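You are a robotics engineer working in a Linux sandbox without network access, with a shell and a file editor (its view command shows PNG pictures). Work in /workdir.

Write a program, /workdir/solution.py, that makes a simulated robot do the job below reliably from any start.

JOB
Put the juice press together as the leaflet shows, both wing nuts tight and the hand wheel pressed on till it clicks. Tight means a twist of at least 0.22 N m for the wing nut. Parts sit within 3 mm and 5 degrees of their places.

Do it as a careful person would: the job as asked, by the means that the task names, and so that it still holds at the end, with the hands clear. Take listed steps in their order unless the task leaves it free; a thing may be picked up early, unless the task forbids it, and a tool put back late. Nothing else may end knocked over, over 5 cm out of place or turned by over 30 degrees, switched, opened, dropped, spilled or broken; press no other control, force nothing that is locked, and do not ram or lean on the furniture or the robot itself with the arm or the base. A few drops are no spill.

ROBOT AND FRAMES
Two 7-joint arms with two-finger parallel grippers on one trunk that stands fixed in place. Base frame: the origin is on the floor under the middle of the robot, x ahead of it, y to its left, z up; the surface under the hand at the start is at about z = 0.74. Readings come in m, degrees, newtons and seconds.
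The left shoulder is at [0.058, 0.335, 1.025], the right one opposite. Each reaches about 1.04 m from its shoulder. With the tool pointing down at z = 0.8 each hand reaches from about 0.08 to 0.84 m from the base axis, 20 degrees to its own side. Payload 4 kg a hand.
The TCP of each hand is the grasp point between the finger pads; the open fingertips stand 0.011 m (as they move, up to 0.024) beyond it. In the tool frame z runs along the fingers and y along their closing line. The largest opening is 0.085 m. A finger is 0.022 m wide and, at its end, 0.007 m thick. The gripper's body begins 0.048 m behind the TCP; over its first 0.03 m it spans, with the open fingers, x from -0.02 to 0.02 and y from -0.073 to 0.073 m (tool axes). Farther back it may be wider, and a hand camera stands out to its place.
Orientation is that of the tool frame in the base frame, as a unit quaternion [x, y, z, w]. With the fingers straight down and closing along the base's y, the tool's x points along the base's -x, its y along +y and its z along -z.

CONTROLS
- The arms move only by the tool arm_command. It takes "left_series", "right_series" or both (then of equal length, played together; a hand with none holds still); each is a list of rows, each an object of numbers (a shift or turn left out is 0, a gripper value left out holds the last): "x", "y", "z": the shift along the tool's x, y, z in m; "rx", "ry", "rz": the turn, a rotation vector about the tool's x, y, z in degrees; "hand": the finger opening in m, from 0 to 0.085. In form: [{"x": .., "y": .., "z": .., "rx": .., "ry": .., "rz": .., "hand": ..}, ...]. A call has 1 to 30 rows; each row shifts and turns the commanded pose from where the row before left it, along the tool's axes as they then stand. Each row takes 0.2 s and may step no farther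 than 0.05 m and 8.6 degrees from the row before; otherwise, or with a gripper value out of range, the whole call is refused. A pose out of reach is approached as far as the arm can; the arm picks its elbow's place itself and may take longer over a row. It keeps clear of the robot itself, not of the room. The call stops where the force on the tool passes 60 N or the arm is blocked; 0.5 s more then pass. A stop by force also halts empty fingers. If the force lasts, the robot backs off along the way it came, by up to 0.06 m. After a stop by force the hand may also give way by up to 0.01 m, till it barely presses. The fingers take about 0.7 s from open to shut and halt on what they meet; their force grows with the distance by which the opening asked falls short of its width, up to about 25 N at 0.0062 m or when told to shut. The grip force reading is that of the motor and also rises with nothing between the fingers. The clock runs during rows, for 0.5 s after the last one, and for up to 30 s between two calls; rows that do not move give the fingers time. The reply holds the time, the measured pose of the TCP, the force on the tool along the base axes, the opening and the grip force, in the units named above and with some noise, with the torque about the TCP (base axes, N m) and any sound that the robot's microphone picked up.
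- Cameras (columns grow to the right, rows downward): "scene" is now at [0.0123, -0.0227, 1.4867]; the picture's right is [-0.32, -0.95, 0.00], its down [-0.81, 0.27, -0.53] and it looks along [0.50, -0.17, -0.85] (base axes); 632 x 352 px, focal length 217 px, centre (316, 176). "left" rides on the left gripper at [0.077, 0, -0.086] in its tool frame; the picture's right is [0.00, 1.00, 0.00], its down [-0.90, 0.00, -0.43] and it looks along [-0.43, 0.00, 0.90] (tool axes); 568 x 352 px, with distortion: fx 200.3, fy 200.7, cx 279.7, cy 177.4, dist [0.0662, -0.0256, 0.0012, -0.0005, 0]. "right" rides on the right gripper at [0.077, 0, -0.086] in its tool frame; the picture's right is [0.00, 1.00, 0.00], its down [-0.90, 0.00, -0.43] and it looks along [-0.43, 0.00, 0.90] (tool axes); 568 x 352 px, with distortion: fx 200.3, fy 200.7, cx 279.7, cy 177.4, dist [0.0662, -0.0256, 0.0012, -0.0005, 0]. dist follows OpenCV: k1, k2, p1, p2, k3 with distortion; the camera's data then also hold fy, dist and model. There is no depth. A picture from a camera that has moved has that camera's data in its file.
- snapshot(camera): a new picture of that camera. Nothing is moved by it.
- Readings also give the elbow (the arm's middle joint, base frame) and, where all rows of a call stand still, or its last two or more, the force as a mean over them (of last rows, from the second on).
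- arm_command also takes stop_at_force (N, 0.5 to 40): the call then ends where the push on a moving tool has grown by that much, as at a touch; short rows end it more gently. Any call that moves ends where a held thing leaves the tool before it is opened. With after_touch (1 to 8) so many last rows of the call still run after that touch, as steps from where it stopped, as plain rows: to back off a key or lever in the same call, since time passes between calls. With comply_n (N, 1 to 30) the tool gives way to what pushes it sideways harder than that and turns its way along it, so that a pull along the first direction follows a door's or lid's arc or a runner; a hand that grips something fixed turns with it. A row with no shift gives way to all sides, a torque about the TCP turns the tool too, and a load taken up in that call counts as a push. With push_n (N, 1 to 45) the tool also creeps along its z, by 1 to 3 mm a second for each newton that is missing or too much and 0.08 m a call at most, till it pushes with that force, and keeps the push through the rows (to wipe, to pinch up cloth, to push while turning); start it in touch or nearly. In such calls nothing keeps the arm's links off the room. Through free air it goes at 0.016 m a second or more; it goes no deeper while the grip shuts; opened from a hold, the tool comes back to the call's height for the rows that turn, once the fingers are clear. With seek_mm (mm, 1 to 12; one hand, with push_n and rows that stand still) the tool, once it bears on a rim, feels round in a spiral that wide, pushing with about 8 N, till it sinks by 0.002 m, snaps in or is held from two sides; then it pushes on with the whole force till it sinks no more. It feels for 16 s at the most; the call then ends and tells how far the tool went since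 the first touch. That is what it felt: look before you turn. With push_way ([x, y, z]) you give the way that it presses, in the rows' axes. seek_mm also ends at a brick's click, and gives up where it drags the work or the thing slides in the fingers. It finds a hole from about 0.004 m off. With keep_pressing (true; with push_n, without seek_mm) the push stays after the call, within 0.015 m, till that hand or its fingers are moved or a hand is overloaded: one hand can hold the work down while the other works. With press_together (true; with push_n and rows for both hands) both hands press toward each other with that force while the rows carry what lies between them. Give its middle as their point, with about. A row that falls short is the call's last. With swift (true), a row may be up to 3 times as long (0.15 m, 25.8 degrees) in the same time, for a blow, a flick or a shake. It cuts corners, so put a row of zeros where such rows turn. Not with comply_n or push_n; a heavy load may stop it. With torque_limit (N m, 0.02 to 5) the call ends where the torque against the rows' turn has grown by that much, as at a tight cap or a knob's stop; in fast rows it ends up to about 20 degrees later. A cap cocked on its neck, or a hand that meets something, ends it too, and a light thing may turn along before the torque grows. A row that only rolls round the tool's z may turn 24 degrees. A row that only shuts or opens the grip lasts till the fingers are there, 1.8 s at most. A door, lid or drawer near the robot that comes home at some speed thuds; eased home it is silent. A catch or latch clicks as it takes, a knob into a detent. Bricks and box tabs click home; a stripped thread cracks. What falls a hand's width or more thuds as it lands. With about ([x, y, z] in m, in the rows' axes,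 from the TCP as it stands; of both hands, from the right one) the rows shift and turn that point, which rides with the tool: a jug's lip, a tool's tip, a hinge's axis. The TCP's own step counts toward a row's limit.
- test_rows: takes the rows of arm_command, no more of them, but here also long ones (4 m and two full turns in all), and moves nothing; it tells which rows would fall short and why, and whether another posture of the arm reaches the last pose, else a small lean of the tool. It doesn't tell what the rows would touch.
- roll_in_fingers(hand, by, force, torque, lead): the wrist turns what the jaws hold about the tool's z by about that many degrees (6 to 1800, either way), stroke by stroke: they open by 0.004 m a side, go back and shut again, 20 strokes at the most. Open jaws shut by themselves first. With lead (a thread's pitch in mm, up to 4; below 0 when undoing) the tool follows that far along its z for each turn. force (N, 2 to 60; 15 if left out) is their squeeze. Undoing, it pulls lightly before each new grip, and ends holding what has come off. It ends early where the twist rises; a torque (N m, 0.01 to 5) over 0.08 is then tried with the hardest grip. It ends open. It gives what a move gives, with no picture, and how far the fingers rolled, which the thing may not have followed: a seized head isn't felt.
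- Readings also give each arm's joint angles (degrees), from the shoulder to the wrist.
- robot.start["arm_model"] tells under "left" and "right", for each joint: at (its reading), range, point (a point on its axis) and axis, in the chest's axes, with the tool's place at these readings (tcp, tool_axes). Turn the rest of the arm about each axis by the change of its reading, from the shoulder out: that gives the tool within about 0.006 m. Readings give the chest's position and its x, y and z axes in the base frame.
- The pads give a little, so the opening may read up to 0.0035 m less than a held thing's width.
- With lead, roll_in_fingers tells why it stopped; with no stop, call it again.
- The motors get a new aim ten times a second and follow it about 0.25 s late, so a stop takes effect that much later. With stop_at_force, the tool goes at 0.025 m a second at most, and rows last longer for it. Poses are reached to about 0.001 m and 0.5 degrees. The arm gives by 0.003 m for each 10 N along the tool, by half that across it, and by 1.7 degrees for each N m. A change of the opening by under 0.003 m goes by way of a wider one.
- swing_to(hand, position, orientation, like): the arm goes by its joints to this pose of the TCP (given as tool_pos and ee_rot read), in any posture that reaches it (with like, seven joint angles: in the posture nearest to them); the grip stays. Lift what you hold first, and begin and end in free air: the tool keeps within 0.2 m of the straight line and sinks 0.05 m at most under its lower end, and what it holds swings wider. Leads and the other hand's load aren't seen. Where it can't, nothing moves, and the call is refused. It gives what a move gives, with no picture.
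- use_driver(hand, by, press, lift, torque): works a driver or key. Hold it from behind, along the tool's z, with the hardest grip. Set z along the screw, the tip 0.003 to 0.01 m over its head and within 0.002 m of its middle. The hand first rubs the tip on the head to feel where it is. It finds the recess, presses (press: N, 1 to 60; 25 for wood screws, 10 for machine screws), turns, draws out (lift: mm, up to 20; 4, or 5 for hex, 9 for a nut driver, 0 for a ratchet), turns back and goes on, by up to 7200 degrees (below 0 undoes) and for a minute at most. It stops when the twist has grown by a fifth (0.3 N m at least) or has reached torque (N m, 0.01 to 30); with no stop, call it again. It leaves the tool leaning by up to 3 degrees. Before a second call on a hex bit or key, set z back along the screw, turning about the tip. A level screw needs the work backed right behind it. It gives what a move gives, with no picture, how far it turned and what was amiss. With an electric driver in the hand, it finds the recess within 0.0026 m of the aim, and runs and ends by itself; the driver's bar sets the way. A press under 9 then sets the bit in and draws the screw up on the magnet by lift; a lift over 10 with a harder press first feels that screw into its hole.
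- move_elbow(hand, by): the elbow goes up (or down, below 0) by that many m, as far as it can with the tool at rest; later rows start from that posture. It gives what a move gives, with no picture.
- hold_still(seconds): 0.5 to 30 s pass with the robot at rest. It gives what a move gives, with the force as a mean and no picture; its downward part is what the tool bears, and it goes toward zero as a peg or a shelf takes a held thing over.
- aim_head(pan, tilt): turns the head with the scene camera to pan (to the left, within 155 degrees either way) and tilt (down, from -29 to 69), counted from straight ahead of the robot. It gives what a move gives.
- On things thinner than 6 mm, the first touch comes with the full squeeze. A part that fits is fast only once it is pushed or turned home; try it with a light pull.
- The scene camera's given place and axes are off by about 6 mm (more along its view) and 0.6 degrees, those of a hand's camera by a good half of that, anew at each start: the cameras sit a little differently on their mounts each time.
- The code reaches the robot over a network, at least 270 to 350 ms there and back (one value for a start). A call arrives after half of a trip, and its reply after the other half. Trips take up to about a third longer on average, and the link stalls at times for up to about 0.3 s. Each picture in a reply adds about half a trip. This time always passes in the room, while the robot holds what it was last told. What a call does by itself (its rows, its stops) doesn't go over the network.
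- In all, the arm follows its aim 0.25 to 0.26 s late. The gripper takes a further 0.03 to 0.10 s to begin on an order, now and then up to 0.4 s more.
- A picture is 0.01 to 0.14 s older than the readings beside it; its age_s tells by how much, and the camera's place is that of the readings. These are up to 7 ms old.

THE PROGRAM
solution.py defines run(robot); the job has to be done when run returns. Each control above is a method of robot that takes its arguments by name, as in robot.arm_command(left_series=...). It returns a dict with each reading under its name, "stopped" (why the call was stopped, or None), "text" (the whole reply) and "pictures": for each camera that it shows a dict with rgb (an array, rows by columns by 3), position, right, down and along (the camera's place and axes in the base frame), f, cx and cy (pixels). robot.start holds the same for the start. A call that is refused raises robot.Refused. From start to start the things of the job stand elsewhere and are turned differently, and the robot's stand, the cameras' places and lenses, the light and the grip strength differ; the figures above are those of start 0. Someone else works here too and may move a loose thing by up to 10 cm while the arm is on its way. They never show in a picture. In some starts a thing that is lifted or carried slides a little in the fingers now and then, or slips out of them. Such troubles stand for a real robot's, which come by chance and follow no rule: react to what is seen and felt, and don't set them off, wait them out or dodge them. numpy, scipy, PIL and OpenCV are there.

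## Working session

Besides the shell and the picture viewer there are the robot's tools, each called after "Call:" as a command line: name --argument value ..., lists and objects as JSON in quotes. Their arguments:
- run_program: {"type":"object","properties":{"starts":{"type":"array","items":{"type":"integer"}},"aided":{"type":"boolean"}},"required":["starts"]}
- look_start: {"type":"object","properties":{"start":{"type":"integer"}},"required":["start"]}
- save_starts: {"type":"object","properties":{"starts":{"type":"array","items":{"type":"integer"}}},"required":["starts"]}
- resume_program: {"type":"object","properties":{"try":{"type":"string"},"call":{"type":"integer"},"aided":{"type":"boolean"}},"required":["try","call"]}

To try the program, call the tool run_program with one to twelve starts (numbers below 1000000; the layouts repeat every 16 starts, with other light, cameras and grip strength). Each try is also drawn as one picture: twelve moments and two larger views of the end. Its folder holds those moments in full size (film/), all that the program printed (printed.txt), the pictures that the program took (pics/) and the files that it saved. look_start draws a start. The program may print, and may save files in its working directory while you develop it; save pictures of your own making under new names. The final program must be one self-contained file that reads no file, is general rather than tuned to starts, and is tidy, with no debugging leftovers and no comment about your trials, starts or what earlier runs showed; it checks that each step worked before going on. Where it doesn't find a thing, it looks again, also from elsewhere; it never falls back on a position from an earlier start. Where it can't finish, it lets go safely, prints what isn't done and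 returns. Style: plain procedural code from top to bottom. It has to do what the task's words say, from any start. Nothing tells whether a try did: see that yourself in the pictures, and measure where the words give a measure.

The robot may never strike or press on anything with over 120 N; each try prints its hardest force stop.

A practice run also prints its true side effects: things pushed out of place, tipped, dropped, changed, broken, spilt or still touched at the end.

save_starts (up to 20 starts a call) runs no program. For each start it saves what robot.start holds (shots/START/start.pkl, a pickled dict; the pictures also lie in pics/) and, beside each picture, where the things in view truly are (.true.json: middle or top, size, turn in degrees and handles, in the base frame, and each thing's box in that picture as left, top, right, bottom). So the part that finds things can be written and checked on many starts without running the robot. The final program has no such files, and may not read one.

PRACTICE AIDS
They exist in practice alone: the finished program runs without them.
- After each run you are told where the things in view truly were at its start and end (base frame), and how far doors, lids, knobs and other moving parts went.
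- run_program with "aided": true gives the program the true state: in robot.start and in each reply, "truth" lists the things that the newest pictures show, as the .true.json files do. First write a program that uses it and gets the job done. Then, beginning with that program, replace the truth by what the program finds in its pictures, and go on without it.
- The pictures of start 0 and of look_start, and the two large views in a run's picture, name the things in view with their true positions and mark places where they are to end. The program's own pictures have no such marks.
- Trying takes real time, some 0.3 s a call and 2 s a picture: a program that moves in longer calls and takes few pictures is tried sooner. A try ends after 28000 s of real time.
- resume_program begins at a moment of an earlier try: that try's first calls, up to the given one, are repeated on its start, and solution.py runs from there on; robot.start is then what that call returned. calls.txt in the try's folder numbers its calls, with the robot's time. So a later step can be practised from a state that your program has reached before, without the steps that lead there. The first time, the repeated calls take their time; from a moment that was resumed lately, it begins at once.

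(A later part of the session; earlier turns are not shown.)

```bash
cd /workdir && cat src/30_find.py src/40_plan.py
```

```text
# ---------------------------------------------------------------- finding things

def mosaic(pictures, grid):
    """The median of the pictures on a level grid: what stands at that level comes out sharp."""
    layers, shown = map(np.array, zip(*(from_above(picture, grid) for picture in pictures)))
    layers[~shown] = np.inf
    layers.sort(axis=0)
    count = shown.sum(0)[None, ..., None]
    middle = sum(np.take_along_axis(layers, np.maximum(index, 0), 0)[0] for index in ((count - 1) // 2, count // 2)) / 2
    return np.where(count[0] > 0, middle, 1).astype(np.float32)


def ramp(value, zero, one):
    return np.clip((value - zero) / (one - zero), 0, 1)


def likeness(rgb, colour):
    """How well pixels fit a colour's name, from 0 to 1."""
    red, green, blue = np.moveaxis(rgb, -1, 0)
    total = red + green + blue + 0.1
    grey = ramp((rgb.max(-1) - rgb.min(-1)) / total, 0.13, 0.07)
    if colour == 'red':
        return ramp((red - 2 * green + blue) / total, 0.06, 0.18)
    if colour == 'yellow':
        return ramp((green - blue) / total, 0.035, 0.09) * ramp((red - green) / total, 0, 0.025)
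    if colour == 'brass':
        return likeness(rgb, 'yellow') * ramp(green - blue, 0.1, 0.5)
    if colour == 'dark':
        return ramp(total, 2.75, 1.75) * grey
    if colour == 'white':
        return ramp(total, 3.1, 3.55) * grey
    if colour == 'cream':
        return ramp(total + 4 * (red - blue), 3, 4.8) * grey
    return ramp(total, 1.9, 2.3) * grey


def find_table(pictures):
    """Corners of the table top."""
    grid = ground((0.6, 0), (0.55, 1.0), 0.005, TABLE)
    shown = np.any([project(picture, grid)[1] for picture in pictures], axis=0)
    grey = (shown & (likeness(mosaic(pictures, grid), 'grey') > 0.5)).astype(np.uint8)
    _, labels, stats, _ = cv2.connectedComponentsWithStats(cv2.morphologyEx(grey, cv2.MORPH_OPEN, np.ones((5, 5))))
    top = grid[labels == 1 + stats[1:, cv2.CC_STAT_AREA].argmax()]
    return cv2.convexHull(top[:, :2].astype(np.float32))[:, 0]


def painted(outlines, corner, cell, size):
    """A mask of outlines on a grid that begins at this corner."""
    mask = np.zeros(size, np.uint8)
    for points in outlines:
        solid = cv2.contourArea(points.astype(np.float32), oriented=True) > 0
        cv2.fillPoly(mask, [((points - corner)[:, ::-1] / cell * 16).round().astype(np.int32)], int(solid), shift=4)
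    return mask


def spots(kind, pictures, known, centre, reach, floor):
    """Places, off the known things, where the pictures have this kind of thing's patch of colour; the best first."""
    shape = SHAPES[kind]
    size = max(np.linalg.norm(outline(solid), axis=1).max() for solid in shape.patch)
    cell = float(np.clip(size / 16, 0.0015, 0.004))
    grid = ground(centre, np.add(reach, size), cell, floor + shape.level)
    image = likeness(mosaic(pictures, grid), shape.colour)
    taken = [placed(outline(solid), thing.place) for thing in known for solid in SHAPES[thing.kind].bulk
             if thing.place[3] + solid[5] < floor + 0.065 and thing.place[3] + solid[6] > floor]
    table = painted([now.table], grid[0, 0, :2], cell, image.shape)
    free = table > painted(taken, grid[0, 0, :2], cell, image.shape)
    backdrop = np.maximum(image, 1 - cv2.erode(table, np.ones((3, 3))))
    band = int(np.clip(0.6 * size, 0.007, 0.02) / cell)
    half = int(size / cell) + band + 1
    boxy = any(solid[2] for solid in shape.patch)
    best, yaws = np.zeros((2, *image.shape))
    for yaw in range(0, shape.period, 4) if boxy else [0]:
        inside, unsure = (painted([placed(outline(solid), (0, 0, yaw)) for solid in solids], -half * cell, cell,
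                                  (2 * half + 1,) * 2) for solids in (shape.patch, shape.others if boxy else []))
        near, far = (cv2.dilate(inside, cv2.getStructuringElement(cv2.MORPH_ELLIPSE, (2 * n + 1,) * 2)) for n in (1, band))
        around = far > near | unsure
        score = (cv2.filter2D(image, -1, inside / inside.sum()) - cv2.filter2D(backdrop, -1, around / around.sum())) * free
        yaws[score > best] = yaw
        best = np.maximum(best, score)
    peaks = (best == cv2.dilate(best, np.ones((half | 1,) * 2))) & (best > 0.08)
    return sorted(((score, np.r_[point[:2], yaw, floor]) for score, point, yaw in zip(best[peaks], grid[peaks], yaws[peaks])),
                  key=lambda spot: -spot[0])


def resampled(loop, spacing):
    """Evenly spaced points round a closed line."""
    loop = np.vstack([loop, loop[:1]])
    way = np.r_[0, np.cumsum(np.linalg.norm(np.diff(loop, axis=0), axis=1))]
    stops = np.linspace(0, way[-1], max(int(way[-1] / spacing), 12), endpoint=False)
    return np.stack([np.interp(stops, way, column) for column in loop.T], 1)


def contour(solid, eye, spacing):
    """The line round a solid as an eye above sees it: the foot of its near side, the top of its far side."""
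    corners = outline(solid)
    following = np.roll(corners, -1, 0)
    side, sight = following - corners, eye - corners
    z = np.where(side[:, 0] * sight[:, 1] < side[:, 1] * sight[:, 0], *solid[5:])
    return resampled(np.stack([np.c_[corners, z], np.c_[following, z]], 1).reshape(-1, 3), spacing)


def silhouette(picture, shape, place):
    """Points of a thing's outline against its background, with their pixels and outward normals."""
    eye = placed(camera_of(picture)[0][:2] - place[:2], (0, 0, -place[2]))
    spacing = 2 * np.linalg.norm(picture.position - [*place[:2], place[3]]) / picture.fx
    cover = np.zeros(picture.rgb.shape[:2], np.uint8)
    found = []
    for solid in shape.seen + shape.others:
        points = contour(solid, eye, spacing)
        pixels, shown = project(picture, in_room(points, place))
        cv2.fillPoly(cover, [np.clip(pixels, -2000, 2000).round().astype(np.int32)], int(solid[4] >= 0))
        if solid in shape.seen:
            normal = (np.roll(pixels, -1, 0) - np.roll(pixels, 1, 0))[:, ::-1] * [-1, 1]
            found.append(np.c_[points, pixels, normal / (np.linalg.norm(normal, axis=1)[:, None] + 1e-9)][shown])
    found = np.vstack(found)
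    outside = (found[:, 3:5] + 2.2 * found[:, 5:]).round().astype(int)
    found = found[cover[outside[:, 1], outside[:, 0]] == 0]
    return found[:, :3], found[:, 3:5], found[:, 5:]


def edges(picture, shape, place, reach):
    """For each point of the outline the strongest edge nearby: its pixel, contrast and distance."""
    points, pixels, normal = silhouette(picture, shape, place)
    steps = np.arange(-reach - 1.5, reach + 1.6, 0.5)
    probes = pixels[:, None] + steps[:, None] * normal[:, None]
    drops = []
    for tint in TINTS[shape.tint]:
        if tint not in picture.tinted:
            picture.tinted[tint] = cv2.GaussianBlur(picture.rgb @ np.float32(tint), None, 0.7)
        profile = map_coordinates(picture.tinted[tint], [probes[..., 1], probes[..., 0]], order=1, mode='nearest')
        drops.append(profile[:, :-4] - profile[:, 4:])
    drop, steps = np.max(drops, axis=0), steps[2:-2]
    best = 1 + (drop * np.exp(-0.5 * (steps / reach) ** 2))[:, 1:-1].argmax(1)
    before, peak, after = (drop[np.arange(len(best)), best + k] for k in (-1, 0, 1))
    offset = steps[best] + 0.5 * np.clip(0.5 * (after - before) / np.maximum(2 * peak - before - after, 1e-6), -1, 1)
    return Record(picture=picture, points=points, pixels=pixels + offset[:, None] * normal, normal=normal,
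                  weight=ramp(peak, 0.015, 0.08), contrast=peak, offset=offset)


def misfit(match, place, mount=None):
    return ((project(match.picture, in_room(match.points, place), mount)[0] - match.pixels) * match.normal).sum(1)


def agreement(pictures, shape, place, reach=2):
    """The share of the outline that lies on an edge of the pictures."""
    matches = [edges(picture, shape, place, reach) for picture in pictures]
    hits = np.concatenate([match.weight * ramp(abs(match.offset) / reach, 0.9, 0.3) for match in matches])
    return hits.sum() / (len(hits) + 3)


def fit(pictures, shape, place, reaches=(5, 3, 2), free=(0, 1, 2)):
    """Move a place until the thing's outline lies on the edges in the pictures."""
    scale = np.eye(4)[[index for index in free if index != 2 or shape.period]] * [0.001, 0.001, 1, 0.001]
    for reach in reaches:
        matches = [edges(picture, shape, place, reach) for picture in pictures]

        def errors(change):
            return np.concatenate([match.weight * misfit(match, place + change @ scale) for match in matches]
                                  + [0.03 * change])

        place = place + least_squares(errors, np.zeros(len(scale)), loss='cauchy', f_scale=0.25 * reach,
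                                      max_nfev=6).x @ scale
    return place


def showing(pictures, place, count=6):
    """The nearest of the pictures that show a place and its close surroundings."""
    points = in_room(0.02 * np.r_[np.eye(3), -np.eye(3)[:2]], place)
    return sorted((picture for picture in pictures if project(picture, points)[1].all()),
                  key=lambda picture: np.linalg.norm(picture.position - points[2]))[:count]


def matched(kind, pictures, place):
    """The place of a loose thing that stands about here, turned any way."""
    shape = SHAPES[kind]
    for reach in (5, 3):
        turns = [place + [0, 0, yaw, 0] for yaw in range(0, shape.period or 1, 4 if kind == 'press head' else 12)]
        place = max(turns, key=lambda turned: agreement(pictures[:3], shape, turned, reach + 1))
        place = fit(pictures, shape, place, (reach, reach - 1))
    return place


def find(kind, pictures, known, centre=(0.58, -0.1), reach=(0.42, 0.8), floor=TABLE):
    """The place where both colour and outline fit this kind of thing best, and how well, from 0 to 1."""
    best = 0, None
    for colour_score, place in spots(kind, pictures, known, centre, reach, floor)[:8]:
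        near = showing(pictures, place)
        if near and np.sqrt(colour_score) > best[0]:
            place = matched(kind, near, place)
            score = np.sqrt(colour_score) * agreement(near, SHAPES[kind], place)
            if score > best[0] and all(np.linalg.norm(thing.place[:2] - place[:2]) > 0.016 for thing in known):
                best = score, place
    return best


def calibrate(pictures, fixtures):
    """Fit the places of the fixed things and the mounts of both hand cameras to all the pictures at once."""
    units = np.array([0.001, 0.001, 0.001, 0.1, 0.1, 0.1, 0.001, 0.001])
    for reach in (8, 5, 3, 2, 2):
        matches = [(index, edges(picture, shape, thing.place, reach))
                   for index, (thing, shape) in enumerate(fixtures) for picture in pictures]

        def unpacked(values):
            mounts = dict(zip(HANDS, values[:16].reshape(2, 8) * units))
            return mounts, [thing.place + np.r_[change * [0.001, 0.001, 0.1], 0]
                            for (thing, _), change in zip(fixtures, values[16:].reshape(-1, 3))]

        def errors(values):
            mounts, places = unpacked(values)
            return np.concatenate([match.weight * misfit(match, places[index], mounts[match.picture.hand])
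                                   for index, match in matches] + [0.15 * values[:16]])

        start = np.concatenate([now.mount[hand] / units for hand in HANDS] + [np.zeros(3 * len(fixtures))])
        now.mount, places = unpacked(least_squares(errors, start, loss='cauchy', f_scale=0.2 * reach, max_nfev=6).x)
        for (thing, _), place in zip(fixtures, places):
            thing.place = place


# ---------------------------------------------------------------- planning

def grip_of(span, opening, pinch, deep, step=15, yaw=0, off=(0, 0)):
    """A way to hold a thing. The fingers, opened this far, close on a span at the pinch height, this far off the
    thing's middle, and reach deep below it. They close at the yaw to the thing's y, or whole steps further round."""
    return Record(span=span, opening=opening, pinch=pinch, deep=deep, step=step, yaw=yaw, off=off)


GRIPS = {
    'drain plate': [grip_of(0.0216, 0.042, 0.019, 0.010)],
    'strainer': [grip_of(0.014, 0.032, 0.028, 0.006)],
    'stave': [grip_of(0.010, 0.022, 0.087, 0.012, 180), grip_of(0.024, 0.031, 0.091, 0.010, 180, yaw=90)],
    'hoop': [grip_of(0.022, 0.038, 0.009, 0.007, off=(0, y)) for y in (-0.0625, 0.0625)],
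    'press head': [grip_of(0.026, 0.045, 0.078, 0.010, 180)],
    'wing nut': [grip_of(0.0185, 0.032, 0.006, 0.0045, 180)] + [
        grip_of(0.004, 0.016, 0.012, 0.007, 180, off=(x, 0)) for x in (-0.0235, 0.0235)],
    'hand wheel': [grip_of(0.0516, 0.066, 0.018, 0.009, 60)],
}
LEANS = (0, -8, 8, -16, 16, -24, 24, -32, 32)
TRUNK = np.array([0, 0, 1, 0, 0, 0, 0.15, 2.0])
CRUISE = 0.845


def fingertip(opening):
    """How far the fingertips stand beyond the TCP."""
    return np.sqrt(0.057 ** 2 - (opening / 2 - 0.005) ** 2) - 0.0325


def hand_balls(opening):
    """Balls (x, y, z, radius) in the tool's frame that cover the hand."""
    tip, half = fingertip(opening), opening / 2
    finger = [(x, half + 0.0035, tip - back, 0.0035) for x in (-0.0075, 0, 0.0075) for back in (0.0035, 0.018, 0.033)]
    finger += [(0, half + 0.016, tip - 0.051, 0.014)] + [(0, 0.043 + 0.12 * opening, z, 0.02) for z in (-0.06, -0.08)]
    body = [(0, 0, z, 0.042) for z in np.arange(-0.09, -0.32, -0.036)] + [(0.082, 0, -0.097, 0.03), (0.05, 0, -0.175, 0.045)]
    return np.vstack([finger, np.multiply(finger, [1, -1, 1, 1]), body])


def load_balls(kind, place, pose):
    """Points round the underside of a thing, in the frame of the tool that holds it."""
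    points = np.vstack([np.insert(resampled(outline(solid), 0.012), 2, solid[5], 1) for solid in SHAPES[kind].bulk])
    return np.insert((in_room(points, place) - pose[:3]) @ axes(pose), 3, 0, 1)


def obstacles(without=None):
    return np.vstack([pillars([thing for thing in now.things if thing is not without]), TRUNK])


def spread(poses, balls, rows):
    """Level gap between each ball at each pose and each pillar, and the height of the balls' middles."""
    poses = np.atleast_2d(poses)
    middles = poses[:, None, :3] + np.einsum('nij,bj->nbi', axes(poses), balls[:, :3])
    return beside(middles, rows), middles[..., 2]


def clearance(poses, balls, rows):
    """The least room that the balls have at each pose. Fingertips and loads may be down on the table."""
    level, height = spread(poses, balls, rows)
    over = height[..., None] - rows[:, 7]
    room = (np.hypot(np.maximum(level, 0), np.maximum(over, 0)) + np.minimum(np.maximum(level, over), 0)).min(-1)
    return (np.where(balls[:, 3] > 0.01, np.minimum(room, height - TABLE), room) - balls[:, 3]).min(-1)


def raised(poses, balls, rows, margin, floor=TABLE):
    """The poses, lifted where needed so that the balls keep a margin over the pillars and the floor."""
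    level, height = spread(poses, balls, rows)
    tops = np.maximum(np.where(level < balls[:, 3, None] + margin, rows[:, 7], 0).max(-1), floor)
    lift = np.maximum((tops + balls[:, 3] + margin - height).max(-1), 0)
    return poses + np.outer(lift, [0, 0, 1, 0, 0]).reshape(np.shape(poses))


def route(hand, start, goal, balls, rows):
    """A path that rises, crosses over the obstacles and sinks, all within reach; None if there is none."""
    detours = [(0, 0)] + [size * direction(angle) for size in (0.06, 0.14) for angle in range(0, 360, 45)]
    least = min(0, spare_reach(hand, start)[0]) - 0.002
    for floor in (CRUISE, TABLE):
        for detour in detours:
            via = (start + goal) / 2 + [*detour, 0, 0, 0]
            path = raised(np.vstack([start, line(start, via), line(via, goal)]), balls, rows, 0.018, floor)
            need = raised(path * [1, 1, 0, 1, 1], balls, rows, 0.018, floor)[:, 2]
            need = np.maximum(need, np.maximum(np.r_[need[1:], 0], np.r_[0, need[:-1]]))
            need = np.minimum(np.maximum.accumulate(need), np.maximum.accumulate(need[::-1])[::-1])
            path[:, 2] = np.maximum(path[:, 2], need)
            corners = np.vstack([start, path, goal])
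            path = np.vstack([line(*pair, 0.045) for pair in zip(corners, corners[1:])])
            if spare_reach(hand, path).min() > least:
                return path
    return None


def holds(hand, place, grip, lean, step):
    """The poses in which a hand holds a thing at this place."""
    poses = np.zeros((360 // step, 5))
    poses[:, 3], poses[:, 4] = place[2] + grip.yaw + np.arange(0, 360, step), lean
    upright, sideways = direction(abs(lean))
    past_pinch = (grip.deep - 0.011 * sideways) / upright
    pinched = place[[0, 1, 3]] + grip.pinch * UP + axes(poses * [1, 1, 1, 1, 0]) @ [*grip.off, 0]
    poses[:, :3] = pinched - axes(poses)[..., 2] * (fingertip(grip.span) - past_pinch)
    return unwound(hand, poses)


def awkwardness(hand, poses, grip, rows):
    """What each pose costs in room, reach and turn of the wrist; infinite where it can't be had."""
    spare = np.minimum(spare_reach(hand, poses), spare_reach(hand, poses + [0, 0, 0.05, 0, 0]))
    room = np.full(len(poses), -1.0)
    if spare.max() > 0:
        room[spare > 0] = clearance(poses[spare > 0], hand_balls(grip.opening), rows)
    roll = poses[:, 3] - bearing(shoulder_to_wrist(hand, poses)) - 180
    cost = 4 * ramp(room, 0.012, 0) ** 2 + 2 * ramp(spare, 0.04, 0) ** 2 + (roll / 180) ** 2 + (poses[:, 4] / 20) ** 2
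    return np.where(room > 0.001, cost, np.inf)


def easiest(hand, place, grip, lean, step, rows):
    """The two easiest holds, with their costs."""
    poses = holds(hand, place, grip, lean, step)
    costs = awkwardness(hand, poses, grip, rows)
    return [(costs[index], poses[index]) for index in costs.argsort()[:2] if costs[index] < np.inf]


def direct(things, target):
    """The easiest way to take one of these like things straight to the target, or None.
    A nut that is to be screwed on has to be held by its boss, with the tool along its axis."""
    kind = things[0].kind
    screwed = kind == 'wing nut' and target[3] > TABLE
    any_yaw = kind in ('wing nut', 'hand wheel')
    around = [obstacles(thing) for thing in things]
    ways = []
    for hand, grip, lean in product(HANDS, GRIPS[kind][:1 if screwed else None], (0,) if screwed else LEANS):
        puts = easiest(hand, target, grip, lean, 15 if any_yaw else grip.step, around[0])
        for thing, rows in zip(things, around) if puts else ():
            for (pick_cost, pick), (put_cost, put) in product(easiest(hand, thing.place, grip, lean, grip.step, rows), puts):
                ways.append(Record(cost=pick_cost + put_cost + grip.yaw / 90, thing=thing, hand=hand, grip=grip,
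                                   pick=pick, put=put, target=target, rows=rows))
    for way in sorted(ways, key=lambda way: way.cost)[:40]:
        way.load = load_balls(kind, way.thing.place, way.pick)
        if route(way.hand, way.pick, way.put, np.vstack([hand_balls(way.grip.opening), way.load]), way.rows) is not None:
            return way
    return None


def slot_places():
    return [np.r_[placed(slot, now.rack.place), now.rack.place[2], TABLE + 0.012] for slot in SLOTS]


def resting_places(thing):
    """Free places where a thing can be set down on its way; the nearest first."""
    if thing.kind == 'stave':
        places = [place for place in slot_places()
                  if all(np.linalg.norm(other.place[:2] - place[:2]) > 0.015 for other in now.things if other.kind == 'stave')]
    else:
        points = load_balls(thing.kind, np.r_[0, 0, thing.place[2], 0], np.zeros(5))
        rows = obstacles(thing)
        places = [np.r_[point[:2], thing.place[2], TABLE] for point in ground((0.5, -0.1), (0.2, 0.55), 0.05, TABLE).reshape(-1, 3)
                  if cv2.pointPolygonTest(now.table, tuple(point[:2]), True) > 0.09
                  and beside(point, rows).min() > 0.07 and clearance(np.r_[point, 0, 0], points, rows) > 0.03]
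    return sorted(places, key=lambda place: np.linalg.norm(place[:2] - thing.place[:2]))


def plan(things, target):
    """The easiest next move towards the target: straight there, or else to a place from where it is easier."""
    best = direct(things, target)
    bar = best.cost - 1.5 if best else np.inf
    for thing in things if bar > 1.5 else ():
        for place in resting_places(thing)[:25]:
            first = direct([thing], place)
            if first and first.cost < bar:
                stand, thing.place = thing.place, place
                onward = direct([thing], target)
                thing.place = stand
                if onward and onward.cost < bar:
                    best, bar = first, max(first.cost, onward.cost) - 0.5
    return best
```

```bash
cd /workdir && cat src/50_look.py src/60_work.py; cat dev/mk.sh dev/hook_log.py dev/hook_main.py dev/lg.sh dev/lab.py
```

```text
# ---------------------------------------------------------------- going about and looking

SURVEY = {'right': [(0.36, -0.45), (0.58, -0.42), (0.56, -0.14), (0.36, -0.14)],
          'left': [(0.36, 0.42), (0.58, 0.36), (0.56, 0.1), (0.36, 0.1)]}
SURE = {'hoop': 0.35, 'press head': 0.3, 'drain plate': 0.25, 'hand wheel': 0.4, 'wing nut': 0.25, 'strainer': 0.55}


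def lifted(pose, height):
    return pose + [0, 0, height, 0, 0]


def go(hand, pose, opening, way=None):
    """Take a hand over everything to a pose, with the other one out of the way. With a way, it carries its thing."""
    if now.out not in (None, hand):
        go(now.out, PARK[now.out], OPEN)
    now.out = hand
    balls = np.vstack([hand_balls(way.grip.opening), way.load] if way else [hand_balls(opening), hand_balls(width(hand))])
    path = route(hand, pose_of(hand), unwound(hand, pose), balls, obstacles(way and way.thing))
    if path is None:
        raise Trouble(f'the {hand} hand has no clear path')
    if not follow(hand, path, opening):
        raise Trouble(f'the {hand} hand did not get where it was to go')


def view(hand, point, roll, lean, height):
    """A picture of a point, from as near to the wanted pose as the hand can reach."""
    outward = bearing(point[:2] - SHOULDER[hand][:2])
    pose = np.array([0, 0, height, outward + 180 + roll, lean])
    camera, sight = axes(pose) @ CAMERA_PLACE, axes(pose) @ [-0.28, 0, 0.96]
    pose[:2] = (point - camera - sight * (point[2] - height - camera[2]) / sight[2])[:2]
    poses = unwound(hand, pose - np.outer(np.arange(0, 0.5, 0.01), [*direction(outward), 0, 0, 0]))
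    poses = raised(poses, hand_balls(OPEN), obstacles(), 0.03)
    within = poses[spare_reach(hand, poses) > 0.008]
    if len(within):
        go(hand, within[0], OPEN)
    return look(hand)


def survey():
    """Pictures of the whole table from high up."""
    pictures = []
    for hand in HANDS:
        for x, y in SURVEY[hand]:
            go(hand, np.array([x, y, 1.13, 180, -22]), OPEN)
            pictures.append(look(hand))
    return pictures


def add_thing(kind, place):
    now.things.append(Record(kind=kind, place=place, fitted=False))
    return now.things[-1]


def find_fixture(kind, pictures):
    found = spots(kind, pictures, now.things, (0.58, -0.1), (0.42, 0.8), TABLE)
    if not found or found[0][0] < 0.4:
        pictures += survey()
        found = spots(kind, pictures, now.things, (0.58, -0.1), (0.42, 0.8), TABLE)
    if not found or found[0][0] < 0.3:
        raise Trouble(f'the {kind} is not to be seen')
    return add_thing(kind, found[0][1])


def take_stock():
    """Find the fixed things, set the cameras right by them, and find the loose parts."""
    for hand in HANDS:
        swing(hand, PARK[hand])
    pictures = survey()
    now.table = find_table(pictures)
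    now.base = find_fixture('base', pictures)
    find_fixture('leaflet', pictures)
    now.rack = find_fixture('rack', pictures)
    base, rack = (np.r_[thing.place[:2], TABLE + 0.05] for thing in (now.base, now.rack))
    for point, roll, lean in ((rack, -70, 0), (rack, 0, -20), (rack, 80, 0), (base, 140, 0), (base, 70, 0), (base, 0, -25),
                              (base, -70, 0), (base, -140, 0)):
        pictures.append(view('left', point, roll, lean, 1.0))
    for point, roll, lean in ((base, -140, 0), (base, -70, -20), (base, 0, 0), (base, 70, -20), (base, 140, 0), (rack, 70, 0),
                              (rack, 0, -25)):
        pictures.append(view('right', point, roll, lean, 1.0))
    calibrate(pictures, [(now.base, SHAPES['base']), (now.rack, SHAPES['full rack'])])
    if agreement(pictures, SHAPES['base'], now.base.place) < 0.6:
        raise Trouble('the base is not seen clearly enough')
    for place in slot_places():
        add_thing('stave', place)
    for kind in ('hoop', 'press head', 'drain plate', 'hand wheel', 'wing nut', 'wing nut', 'strainer'):
        score, place = find(kind, pictures, now.things)
        if score < SURE[kind]:
            score, place = find(kind, survey(), now.things)
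        if score < SURE[kind]:
            raise Trouble(f'the {kind} is not to be seen')
        add_thing(kind, place)


def still_there(hand, thing):
    """Look at a part from close by and correct its place."""
    others = [other for other in now.things if other is not thing]
    score, place = find(thing.kind, [look(hand)], others, thing.place[:2], 0.012)
    if score < SURE[thing.kind] or np.linalg.norm(place[:2] - thing.place[:2]) > 0.02:
        return False
    thing.place = place
    return True


def look_for(hand, thing):
    """Find a part again: round its last place first, then on the whole table."""
    others = [other for other in now.things if other is not thing]
    pictures = [view(hand, thing.place[[0, 1, 3]], roll, lean, 1.0) for roll, lean in ((-70, 0), (0, -20), (70, 0))]
    score, place = find(thing.kind, pictures, others, thing.place[:2], 0.16)
    if score < SURE[thing.kind]:
        score, place = find(thing.kind, pictures + survey(), others)
    if score < SURE[thing.kind]:
        raise Trouble(f'the {thing.kind} is not to be seen')
    thing.place = place


# ---------------------------------------------------------------- picking up and setting down

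def where(hand, point):
    """Where a point is that rides with the tool."""
    position, frame = measured(hand)
    return position + frame @ point


def lower(hand, point, goal, force):
    """Centre a point of the tool over the goal and let it down till it is there or touches; tells how far above."""
    shift(hand, (goal - where(hand, point)) * [1, 1, 0] - 0.003 * UP)
    error, frame = goal - where(hand, point), measured(hand)[1]
    count = int(abs(error[2]) / 0.04) + 1
    steps = [error * [1, 1, 0] - 0.002 * UP] + [(error[2] + 0.002) * UP / count] * count
    play(hand, [dict(zip('xyz', frame.T @ step)) for step in steps], stop_at_force=force)
    return where(hand, point)[2] - goal[2]


def holding(way):
    return abs(width(way.hand) - way.grip.span + 0.0005) < 0.0033


def let_go(way):
    """Open the fingers and draw them off the thing."""
    set_fingers(way.hand, way.grip.opening)
    shift(way.hand, (top_of(way.thing.kind) - way.grip.pinch + way.grip.deep + 0.012) * UP)


def top_of(kind):
    return max(solid[6] for solid in SHAPES[kind].bulk)


def slide_out(way):
    """Draw a thing sideways from under what hangs over it."""
    steps = (np.arange(0, 0.07, 0.003)[:, None, None] * direction(np.arange(0, 360, 15))).reshape(-1, 2)
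    poses = way.pick + np.pad(steps, ((0, 0), (0, 3)))
    rows = way.rows[beside(way.pick[:2], way.rows) < 0.25]
    free = np.minimum(clearance(poses, way.load, rows) - 0.004, clearance(poses, hand_balls(way.grip.span), rows)) > 0
    if free.argmax():
        shift(way.hand, 0.0015 * UP)
        shift(way.hand, np.r_[steps[free.argmax()], 0], stop_at_force=12)


def pick_up(way):
    """Grip a thing and lift it a little; tells whether the hand has it."""
    hand, thing, grip = way.hand, way.thing, way.grip
    if thing.kind == 'stave':
        go(hand, raised(way.pick, hand_balls(grip.opening), obstacles(), 0.012), grip.opening)
    else:
        go(hand, raised(lifted(way.pick, 0.06), hand_balls(OPEN), obstacles(), 0.012), OPEN)
        if not still_there(hand, thing):
            look_for(hand, thing)
            return False
        way.pick = min(holds(hand, thing.place, grip, way.pick[4], grip.step), key=lambda pose: abs(pose[3] - way.pick[3]))
        set_fingers(hand, grip.opening)
    above = lifted(way.pick, top_of(thing.kind) - grip.pinch + grip.deep + 0.01)
    if not follow(hand, line(pose_of(hand), above)):
        raise Trouble(f'the way to the {thing.kind} is blocked')
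    gap = lower(hand, np.zeros(3), way.pick[:3], 5)
    if gap > 0.004:
        shift(hand, 0.03 * UP)
        return False
    if now.reply['stopped']:
        shift(hand, 0.001 * UP)
    position, frame = measured(hand)
    way.point = (thing.place[[0, 1, 3]] - position) @ frame
    way.point[1] = -grip.off[1]
    set_fingers(hand, 0)
    if not holding(way):
        let_go(way)
        return False
    if thing.kind != 'stave':
        slide_out(way)
    shift(hand, 0.02 * UP)
    return holding(way)


def set_down(way):
    """Carry the thing over its target and let it down till it bears; tells how far above the target that is."""
    hand = way.hand
    entry = lifted(raised(way.put, way.load, way.rows, 0.009), 0.003)
    go(hand, entry, 0, way)
    if not holding(way):
        raise Trouble(f'the {way.thing.kind} was lost on the way')
    return lower(hand, way.point, way.target[[0, 1, 3]] - 0.005 * UP, 4) - 0.005


def feel_in(way, force):
    """Feel round for the way in; tells how far above the target the thing then is."""
    play(way.hand, [{'x': 0}] * 3, push_n=force, seek_mm=3)
    return where(way.hand, way.point)[2] - way.target[3]


def seat(way):
    if set_down(way) > 0.003 and feel_in(way, 8) > 0.003:
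        raise Trouble(f'the {way.thing.kind} does not go in')


def press_on(way):
    """Push the hand wheel onto the spindle till it clicks, and try it with a light pull."""
    set_down(way)
    feel_in(way, 25)
    shift(way.hand, 0.004 * UP, stop_at_force=4)


def screw_on(way):
    """Start a wing nut on its stud and run it down, half a turn to a grip, till it is tight."""
    hand = way.hand
    middle = bearing(way.put[:2] - SHOULDER[hand][:2]) + 180
    way.put[3] = middle + 150
    set_down(way)
    for _ in range(4):
        play(hand, [{'rz': 15}] * 4, push_n=4, torque_limit=0.2)
    if not shift(hand, 0.003 * UP, stop_at_force=4):
        raise Trouble('the wing nut does not take the thread')
    for stroke in range(24):
        pose = np.r_[way.target[:2], pose_of(hand)[2:4], 0]
        set_fingers(hand, 0.052)
        follow(hand, [pose])
        play(hand, [{'rz': -22.5}] * 8)
        set_fingers(hand, 0)
        if play(hand, [{'rz': 22.5, 'z': 0.00125 / 16}] * 8, torque_limit=0.12):
            play(hand, [{'rz': 3}] * 20, torque_limit=0.2)
            return
    raise Trouble('the wing nut does not get tight')


def fit_part(kind, x, y, yaw, height, finish=seat):
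    """Take a loose part of this kind to a place given in the base's frame."""
    target = np.r_[placed((x, y), now.base.place), now.base.place[2] + yaw, TABLE + height]
    for attempt in range(6):
        way = plan([thing for thing in now.things if thing.kind == kind and not thing.fitted], target)
        if way is None:
            raise Trouble(f'no hand can take the {kind} to its place')
        if pick_up(way):
            (finish if way.target is target else seat)(way)
            way.thing.place, way.thing.fitted = way.target.copy(), way.target is target
            if kind == 'wing nut':
                way.thing.place[2] = pose_of(way.hand)[3]
            let_go(way)
            if way.thing.fitted:
                return
    raise Trouble(f'the {kind} could not be picked up')


def run(robot):
    now.robot, now.reply, now.things, now.out = robot, robot.start, [], None
    now.aim = {hand: None for hand in HANDS}
    now.mount = {hand: np.zeros(8) for hand in HANDS}
    now.grey = {hand: np.full(3, 160.0) for hand in HANDS}
    take_stock()
    fit_part('drain plate', 0, 0, 0, 0.028)
    fit_part('strainer', -SOCKET, 0, 0, 0.022)
    for angle in (-90, 90, -60, -120, -30, -150, 0, 180, 30, 150, 60, 120):
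        fit_part('stave', *POCKET * direction(angle), angle + 90, 0.028)
    fit_part('hoop', 0, 0, 0, 0.118)
    fit_part('press head', 0, 0, 90, 0.100)
    for side in (-POST, POST):
        fit_part('wing nut', 0, side, 0, 0.192, screw_on)
    fit_part('hand wheel', 0, 0, 0, 0.205, press_on)
    go(now.out, PARK[now.out], OPEN)
#!/bin/bash
cd /workdir; cat src/*.py dev/hook_log.py dev/hook_main.py "$@" > solution.py; python -c "import ast;ast.parse(open('solution.py').read())"

# ======== dev logging
np.set_printoptions(precision=4,suppress=True,linewidth=190)
import pickle, time as _time
_print=print
def log(*a):
    with open('log.txt','a') as f: _print(*a,file=f)
def print(*a):
    log(*a)
    if not str(a[0]).startswith('=='): _print(*a)
class _Spy:
    def __init__(s,r): s.r=r; s.start=r.start; s.Refused=r.Refused; s.n=0; s.truth={}; s.shots=[]
    def __getattr__(s,name):
        def call(**kw):
            r=getattr(s.r,name)(**kw); s.n+=1
            if name=='snapshot':
                s.last_truth=r.get('truth',[]); log(f'  [{s.n}] pic',kw['camera'])
                if globals().get('TRUTH_HOOK'): TRUTH_HOOK(s.last_truth)
                return r
            if name=='test_rows': return r
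            h=kw.get('hand') or ('left' if 'left_series' in kw else 'right')
            known=('stopped in row','time','left_','right_','chest','head pan','left joints','right joints')
            extra=[l[:150] for l in r['text'].split('\n') if not l.startswith(known)]
            R=Rotation.from_quat(r[h+'_ee_rot']).as_matrix(); p=np.array(r[h+'_tool_pos'])*1000
            y=(bearing(R[:,1])-90)%360; l=np.degrees(np.arctan2(-R[2,0],-R[2,2])); sd=np.degrees(np.arcsin(R[2,1]))
            import sys
            who=[]; f=sys._getframe(1)
            while f and len(who)<2:
                if f.f_code.co_name not in ('play','follow','shift'): who.append(f.f_code.co_name)
                f=f.f_back
            opts={k:v for k,v in kw.items() if not k.endswith('series') and k not in('hand','position','orientation','like')}
            log(f"  [{s.n}] t{r['time']:.1f} {who[1][:9]}>{who[0][:9]} {h[0]} {p[0]:.1f} {p[1]:.1f} {p[2]:.1f} y{y:.1f} l{l:.1f} s{sd:.1f} F{r[h+'_wrist_force']} T{r[h+'_wrist_torque']} w{r[h+'_gripper_width']*1000:.1f} q{np.round(r[h+'_joint angles']).astype(int).tolist()}".replace(', ',','),opts or '',(r['stopped'] or '').split('; the commanded')[0].replace('the force on the tool changed by as much as was asked','TOUCH').replace('stopped in row','row').replace(' (left hand)','').replace(' (right hand)','')[:200],extra or '')
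            return r
        return call

import traceback
def _wrap(name,show):
    f=globals()[name]
    def g(*a,**k):
        r=f(*a,**k); log('   #',name,show(r,*a)); return r
    globals()[name]=g
_wrap('plan',lambda w,*a: w and f'{w.thing.kind} {w.hand} cost {w.cost:.2f} span {w.grip.span} from {w.thing.place} to {w.target} pick {w.pick} put {w.put}')
_wrap('find',lambda r,*a:(a[0],round(float(r[0]),2),r[1]))
_wrap('lower',lambda r,h,p,g,f:f'gap {r*1000:.1f} off {(where(h,p)-g)[:2]*1000}')
_wrap('feel_in',lambda r,w,f:f'gap {r*1000:.1f} off {(where(w.hand,w.point)[:2]-w.target[:2])*1000}')
_wrap('calibrate',lambda r,*a:(now.mount,now.base.place,now.rack.place))
def _save():
    pickle.dump({k:v for k,v in vars(now).items() if k not in('robot','reply')},open(f'state_{now.robot.n}.pkl','wb'))
_fit=fit_part
def fit_part(*a,**k):
    _save(); print(f'== [{now.robot.n}] t{now.reply["time"]:.0f}',a[0],np.round(a[1:4],3)); return _fit(*a,**k)
_run=run
def run(robot):
    try: _run(_Spy(robot))
    except Exception: print(traceback.format_exc()[-700:])
#!/bin/bash
# lg.sh run from to
awk -v a=$2 -v b=${3:-99999} '{ if (match($0,/\[[0-9]+\]/) && RSTART<6) n=substr($0,RSTART+1,RLENGTH-2)+0; if (n>=a && n<=b) print }' runs/$1/log.txt | grep -v '^ *File\|^    [a-z~(_]\|^     ' | sed 's/ T\[[^]]*\]//; s/ q\[[^]]*\]//; s/  */ /g' | cut -c1-${4:-230}
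import glob,re,json,sys,pickle,os,time
os.chdir('/workdir')
exec(''.join(open(f).read() for f in sorted(glob.glob('/workdir/src/*.py'))))
np.set_printoptions(precision=4,suppress=True,linewidth=190)
def reset():
    now.mount={h:np.zeros(8) for h in HANDS}; now.grey={h:np.full(3,150.) for h in HANDS}
reset()
def loadpic(f,opening=0.085):
    d=json.load(open(f[:-4]+'.json')); d['rgb']=cv2.imread(f)[:,:,::-1].copy()
    p=prepared('left' if 'left' in os.path.basename(f) else 'right',d,opening); p.file=f; return p
def pics(s):
    return [loadpic(f) for f in sorted(glob.glob(f'data/{s}/pics/*.png')) if '000_' not in f and 'scene' not in f]
STARTS=[0]+list(range(2,16))
def truth(s):
    T={}
    for f in glob.glob(f'shots/{s%16}/pics/*.true.json'):
        for t in json.load(open(f))['things']:
            T.setdefault(t['name'],[])
            if not any(np.linalg.norm(np.array(t['centre'])-u['centre'])<0.01 for u in T[t['name']]): T[t['name']].append(t)
    return T
def show(i): return (np.clip(i*150,0,255)).astype(np.uint8)[...,::-1].copy()
def tile(ims,cols,out='pics/a.png'):
    h=max(i.shape[0] for i in ims);w=max(i.shape[1] for i in ims)
    ims=[cv2.copyMakeBorder(i,0,h-i.shape[0]+2,0,w-i.shape[1]+2,0) for i in ims]
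    while len(ims)%cols: ims.append(ims[0]*0)
    cv2.imwrite(out,np.vstack([np.hstack(ims[i:i+cols]) for i in range(0,len(ims),cols)]))
def label(i,t): cv2.putText(i,str(t),(4,14),0,0.5,(0,255,255),1); return i
```

```bash
cd /workdir && ls runs/011_start0 runs/011_start11 runs/011_start11/film; dev/lg.sh 011_start0 50 112 200
```

```text
runs/011_start0:
calls.txt
film
film.png
log.txt
pics
printed.txt
solution.py
state_102.pkl
state_114.pkl
state_126.pkl
state_138.pkl
state_150.pkl
state_162.pkl
state_174.pkl
state_185.pkl
state_198.pkl
state_211.pkl
state_223.pkl
state_236.pkl
state_250.pkl
state_299.pkl
state_51.pkl
state_64.pkl
state_78.pkl
state_91.pkl

runs/011_start11:
calls.txt
film
film.png
log.txt
pics
printed.txt
solution.py
state_51.pkl
state_67.pkl

runs/011_start11/film:
00_0s.png
01_16s.png
02_28s.png
03_41s.png
04_60s.png
05_75s.png
06_91s.png
07_106s.png
08_128s.png
09_143s.png
10_162s.png
11_180s.png
 [50] t116.1 view>go r 477.1 -31.2 1001.4 y215.8 l-25.0 s0.1 F[-0.1,0.2,-0.2] w85.1 
 [51] pic right
 # calibrate ({'right': array([-0.0007, 0.0008, -0.0008, -0.3365, -0.0797, -0.1052, -0.0004, -0.0004]), 'left': array([-0.0007, -0.0005, 0.0043, 0.0866, 0.1191, -0.0438, 0.0004, 0.0004])}, array([ 0.4
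 # find ('hoop', 0.89, array([ 0.311 , -0.3983, 0. , 0.74 ]))
 # find ('press head', 0.64, array([ 0.536 , -0.4635, 61.1257, 0.74 ]))
 # find ('drain plate', 0.78, array([0.3108, 0.1022, 0. , 0.74 ]))
 # find ('hand wheel', 0.78, array([ 0.2848, -0.5851, 32.3527, 0.74 ]))
 # find ('wing nut', 0.7, array([ 0.3557, -0.0099, 78.8986, 0.74 ]))
 # find ('wing nut', 0.58, array([ 0.5699, -0.7244, 51.4767, 0.74 ]))
 # find ('strainer', 0.88, array([0.4737, 0.2778, 0. , 0.74 ]))
== [51] t116 drain plate [0 0 0]
 # plan drain plate right cost 0.03 span 0.0216 from [0.3108 0.1022 0. 0.74 ] to [ 0.4703 -0.2605 -0.0039 0.768 ] pick [ 0.3108 0.1022 0.7732 240. 0. ] put [ 0.4703 -0.2605 0.8012 194.9961 0. ]
 [52] t129.0 pick_up>go r 311.7 103.9 831.3 y240.0 l-0.1 s0.1 F[-0.4,-0.3,-0.4] w85.1 
 [53] pic right
 # find ('drain plate', 0.83, array([0.3116, 0.1015, 0. , 0.74 ]))
 [54] t131.5 pick_up>set_finge r 311.9 103.8 831.5 y239.8 l-0.1 s-0.1 F[0.0,-0.5,-0.7] w41.7 
 [55] t132.6 fit_part>pick_up r 312.4 102.9 805.1 y239.8 l-0.1 s-0.1 F[0.4,-0.3,0.5] w42.0 
 [56] t133.7 g>lower r 312.5 100.9 801.5 y239.8 l-0.1 s-0.1 F[-0.4,-0.2,-0.8] w42.0 
 [57] t135.8 g>lower r 311.6 101.9 773.0 y239.8 l-0.1 s-0.1 F[-0.4,-0.1,-0.6] w41.6 {'stop_at_force': 5} 
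 # lower gap -0.2 off [-0.3766 0.028 ]
 [58] t137.1 pick_up>set_finge r 311.6 101.9 774.0 y239.8 l-0.1 s-0.1 F[-1.1,0.7,0.6] w22.1 
 [59] t138.2 fit_part>pick_up r 311.9 101.3 793.5 y239.8 l-0.1 s-0.1 F[-0.3,0.0,-0.8] w22.1 
 [60] t143.1 set_down>go r 467.7 -260.0 827.9 y194.9 l-0.1 s0.4 F[0.7,0.4,-1.8] w22.1 
 [61] t144.2 g>lower r 472.2 -259.6 825.3 y195.1 l-0.2 s0.1 F[0.2,1.3,-0.2] w22.1 
 [62] t146.5 g>lower r 471.1 -260.2 802.0 y195.1 l-0.1 s0.1 F[0.0,-0.4,1.2] w22.1 {'stop_at_force': 4} row 2: TOUCH 
 # lower gap 6.0 off [ 0.5986 -0.1424]
 [63] t147.8 let_go>set_finge r 471.2 -260.1 802.0 y195.1 l-0.1 s0.1 F[-0.2,-1.0,0.4] w41.6 
 [64] t148.9 fit_part>let_go r 470.9 -260.2 835.1 y194.9 l-0.3 s0.2 F[0.1,0.1,-0.1] w41.6 
== [64] t149 strainer [-0.107 0. 0. ]
 # plan strainer left cost 0.68 span 0.014 from [0.4737 0.2778 0. 0.74 ] to [ 0.3636 -0.2604 -0.0039 0.762 ] pick [ 0.4737 0.2778 0.7865 165. 0. ] put [ 0.3636 -0.2604 0.8085 179.9961 0. ]
 [65] t154.0 go>go r 300.7 -548.7 1118.1 y150.1 l0.4 s0.1 F[0.1,0.4,1.0] w85.1 
 [66] t157.7 pick_up>go l 472.8 277.1 845.9 y164.8 l0.1 s0.1 F[-0.7,-0.6,-0.6] w85.4 
 [67] pic left
 # find ('strainer', 0.87, array([0.4731, 0.2778, 0. , 0.74 ]))
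 [68] t159.7 pick_up>set_finge l 472.6 277.6 846.4 y164.9 l-0.0 s0.1 F[0.9,0.5,-0.7] w31.9 
 [69] t161.0 fit_part>pick_up l 471.5 278.1 806.5 y164.9 l0.1 s0.1 F[-0.7,-0.8,0.0] w31.9 
 [70] t162.1 g>lower l 472.4 278.0 803.4 y164.9 l-0.0 s0.1 F[0.2,0.0,-0.5] w31.9 
 [71] t163.7 g>lower l 473.1 277.2 787.6 y164.9 l-0.0 s0.1 F[-0.4,-0.8,0.4] w31.9 {'stop_at_force': 5} 
 # lower gap 1.1 off [ 0.347 -0.2429]
 [72] t165.2 pick_up>set_finge l 473.2 277.1 787.6 y164.9 l-0.0 s0.1 F[0.5,0.8,-0.4] w13.6 
 [73] t166.3 fit_part>pick_up l 473.2 276.3 808.5 y164.8 l-0.1 s0.1 F[0.0,-0.8,-0.2] w13.6 
 [74] t171.6 set_down>go l 364.5 -262.4 837.9 y180.1 l0.3 s-0.2 F[0.2,0.7,-0.2] w13.6 
 [75] t172.6 g>lower l 363.6 -260.5 835.1 y180.1 l0.2 s-0.2 F[0.5,-0.2,-0.4] w13.6 
 [76] t175.0 g>lower l 364.2 -260.8 809.2 y180.1 l0.3 s-0.2 F[-0.2,0.8,0.8] w13.6 {'stop_at_force': 4} row 2: TOUCH 
 # lower gap 4.6 off [0.2563 0.2084]
 [77] t176.3 let_go>set_finge l 365.3 -260.8 808.3 y180.1 l0.3 s-0.2 F[0.0,-0.6,0.2] w31.5 
 [78] t177.4 fit_part>let_go l 364.5 -260.0 831.8 y180.1 l0.2 s-0.2 F[0.0,0.4,0.0] w31.5 
== [78] t177 stave [ 0. -0.062 0. ]
 # plan stave right cost 2.70 span 0.024 from [ 0.5579 -0.0869 117.9715 0.752 ] to [ 0.4703 -0.3225 -0.0039 0.768 ] pick [ 0.5598 -0.0859 0.8584 207.9715 8. ] put [ 0.4703 -0.3203 0.8744 269.9961 8. ]
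 [79] t183.9 go>go l 299.0 499.0 1119.9 y210.3 l-0.1 s0.0 F[-0.3,-0.3,0.7] w85.1 
 [80] t189.0 pick_up>go r 558.3 -85.2 885.2 y208.2 l8.3 s-0.4 F[-0.3,-1.1,0.5] w31.1 
 [81] t190.1 fit_part>pick_up r 558.4 -85.4 885.7 y208.2 l8.2 s-0.4 F[-0.5,1.6,-0.3] w31.1 
 [82] t191.2 g>lower r 561.4 -85.1 883.7 y208.2 l8.2 s-0.4 F[-0.3,0.7,0.2] w31.1 
 [83] t193.2 g>lower r 559.4 -85.0 858.0 y208.1 l7.9 s-0.1 F[0.0,0.2,0.1] w31.1 {'stop_at_force': 5} 
 # lower gap -0.4 off [-0.7722 0.5365]
 [84] t194.4 pick_up>set_finge r 559.5 -85.1 858.1 y208.1 l7.9 s-0.1 F[0.1,0.8,0.0] w23.7 
 [85] t195.5 fit_part>pick_up r 559.8 -87.0 876.3 y208.1 l7.9 s0.0 F[-0.5,-0.8,-0.4] w23.7 
 [86] t199.4 set_down>go r 470.4 -320.2 899.8 y270.0 l8.0 s-0.3 F[-0.3,-0.3,-0.7] w23.7 
 [87] t200.5 g>lower r 471.5 -319.2 896.8 y270.0 l8.0 s-0.4 F[-0.7,-0.3,0.1] w23.7 
 [88] t202.3 g>lower r 471.9 -319.9 887.4 y270.0 l8.0 s-0.4 F[-0.3,0.5,-0.2] w23.7 {'stop_at_force': 4} row 2: TOUCH 
 # lower gap 18.4 off [0.4522 0.2008]
 [89] t206.5 g>feel_in r 473.1 -321.2 874.3 y270.0 l7.5 s-1.3 F[0.2,-0.5,0.5] w23.7 {'push_n': 8, 'seek_mm': 3} row 3: it sank and bears again, or is held from two sides ['the right tool went since th
 # feel_in gap 0.3 off [-0.0023 -0.0418]
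 [90] t207.7 let_go>set_finge r 473.1 -321.2 874.3 y269.9 l7.4 s-1.2 F[0.9,0.2,-0.6] w30.7 
 [91] t208.8 fit_part>let_go r 473.0 -321.2 904.4 y270.0 l7.4 s-1.1 F[0.2,0.3,-0.3] w30.7 
== [91] t209 stave [ 0. 0.062 180. ]
 # plan stave right cost 2.68 span 0.024 from [ 0.6197 -0.0541 117.9715 0.752 ] to [ 0.4703 -0.1985 179.9961 0.768 ] pick [ 0.6178 -0.0551 0.8584 207.9715 -8. ] put [ 0.4703 -0.2006 0.8744 269.9961 -8
 [92] t212.2 pick_up>go r 618.4 -55.4 887.9 y207.7 l-7.8 s-0.3 F[0.4,0.0,-0.4] w30.7 
 [93] t213.3 fit_part>pick_up r 618.3 -55.7 887.4 y207.9 l-7.9 s-0.4 F[-0.8,-0.6,-0.2] w30.7 
 [94] t214.5 g>lower r 617.9 -54.2 883.6 y207.9 l-8.1 s-0.1 F[0.6,-0.8,-0.1] w30.7 
 [95] t216.5 g>lower r 618.4 -54.7 858.3 y207.8 l-8.2 s0.0 F[1.4,-0.1,0.6] w30.7 {'stop_at_force': 5} 
 # lower gap -0.1 off [0.2194 0.03 ]
 [96] t217.8 pick_up>set_finge r 618.5 -54.6 858.7 y207.7 l-8.2 s0.0 F[-0.1,-0.6,0.4] w24.1 
 [97] t218.9 fit_part>pick_up r 618.0 -54.1 878.7 y207.8 l-8.1 s0.1 F[0.1,-0.7,-0.5] w24.1 
 [98] t223.3 set_down>go r 471.9 -201.9 900.1 y270.3 l-8.1 s-0.3 F[-0.4,0.8,-1.2] w24.1 
 [99] t224.4 g>lower r 471.6 -198.9 897.5 y270.3 l-8.1 s-0.3 F[0.0,-0.7,0.4] w24.1 
 [100] t226.7 g>lower r 471.0 -199.8 875.0 y270.3 l-8.1 s-0.3 F[-0.7,-0.1,0.8] w24.1 {'stop_at_force': 4} row 2: TOUCH 
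 # lower gap 5.7 off [-0.2838 0.149 ]
 [101] t227.9 let_go>set_finge r 471.0 -199.8 875.0 y270.3 l-8.1 s-0.3 F[0.0,0.5,-0.8] w30.6 
 [102] t229.0 fit_part>let_go r 470.4 -199.8 905.8 y270.3 l-8.1 s-0.3 F[0.5,0.2,-0.3] w30.6 
== [102] t229 stave [ 0.031 -0.054 30. ]
 # plan stave right cost 0.33 span 0.01 from [ 0.4641 0.0897 117.9715 0.752 ] to [ 0.5013 -0.3142 29.9961 0.768 ] pick [ 0.4641 0.0897 0.8515 297.9715 0. ] put [ 0.5013 -0.3142 0.8675 209.9961 0. ]
 [103] t232.8 pick_up>go r 464.5 88.9 886.5 y297.7 l0.2 s-0.0 F[-0.1,-0.2,-0.1] w22.0 
 [104] t233.9 fit_part>pick_up r 464.8 89.8 886.1 y297.7 l0.2 s-0.0 F[0.9,-0.1,0.0] w22.0 
 [105] t234.9 g>lower r 463.7 90.2 882.0 y297.7 l0.2 s-0.1 F[0.5,0.1,1.0] w22.0 
 [106] t237.2 g>lower r 464.5 91.5 851.9 y297.7 l0.2 s-0.1 F[0.3,0.7,-0.2] w22.0 {'stop_at_force': 5} 
 # lower gap 0.4 off [0.0413 1.4131]
 [107] t238.4 pick_up>set_finge r 464.7 91.6 851.7 y297.7 l0.2 s-0.1 F[-0.2,-0.2,-0.7] w9.9 
 [108] t239.5 fit_part>pick_up r 464.5 91.6 872.4 y297.7 l0.2 s-0.0 F[0.1,0.2,-0.6] w9.9 
 [109] t244.4 set_down>go r 503.8 -316.1 979.5 y210.4 l-0.1 s0.0 F[-0.2,0.1,-0.6] w9.9 
 [110] t245.4 g>lower r 502.3 -313.1 975.5 y210.1 l-0.1 s0.1 F[0.2,-0.3,-0.2] w9.9 
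 [111] t250.7 g>lower r 502.0 -311.3 883.9 y210.1 l0.0 s0.1 F[0.1,-0.8,-0.4] w9.9 {'stop_at_force': 4} row 4: TOUCH 
 # lower gap 21.0 off [-0.386 1.8543]
 [112] t255.8 g>feel_in r 504.0 -313.1 870.1 y210.1 l-0.6 s-0.3 F[0.1,0.0,0.5] w9.9 {'push_n': 8, 'seek_mm': 3} row 3: it sank and bears again, or is held from two sides ['the right tool went since th
 # feel_in gap 2.2 off [2.1259 1.2263]
```

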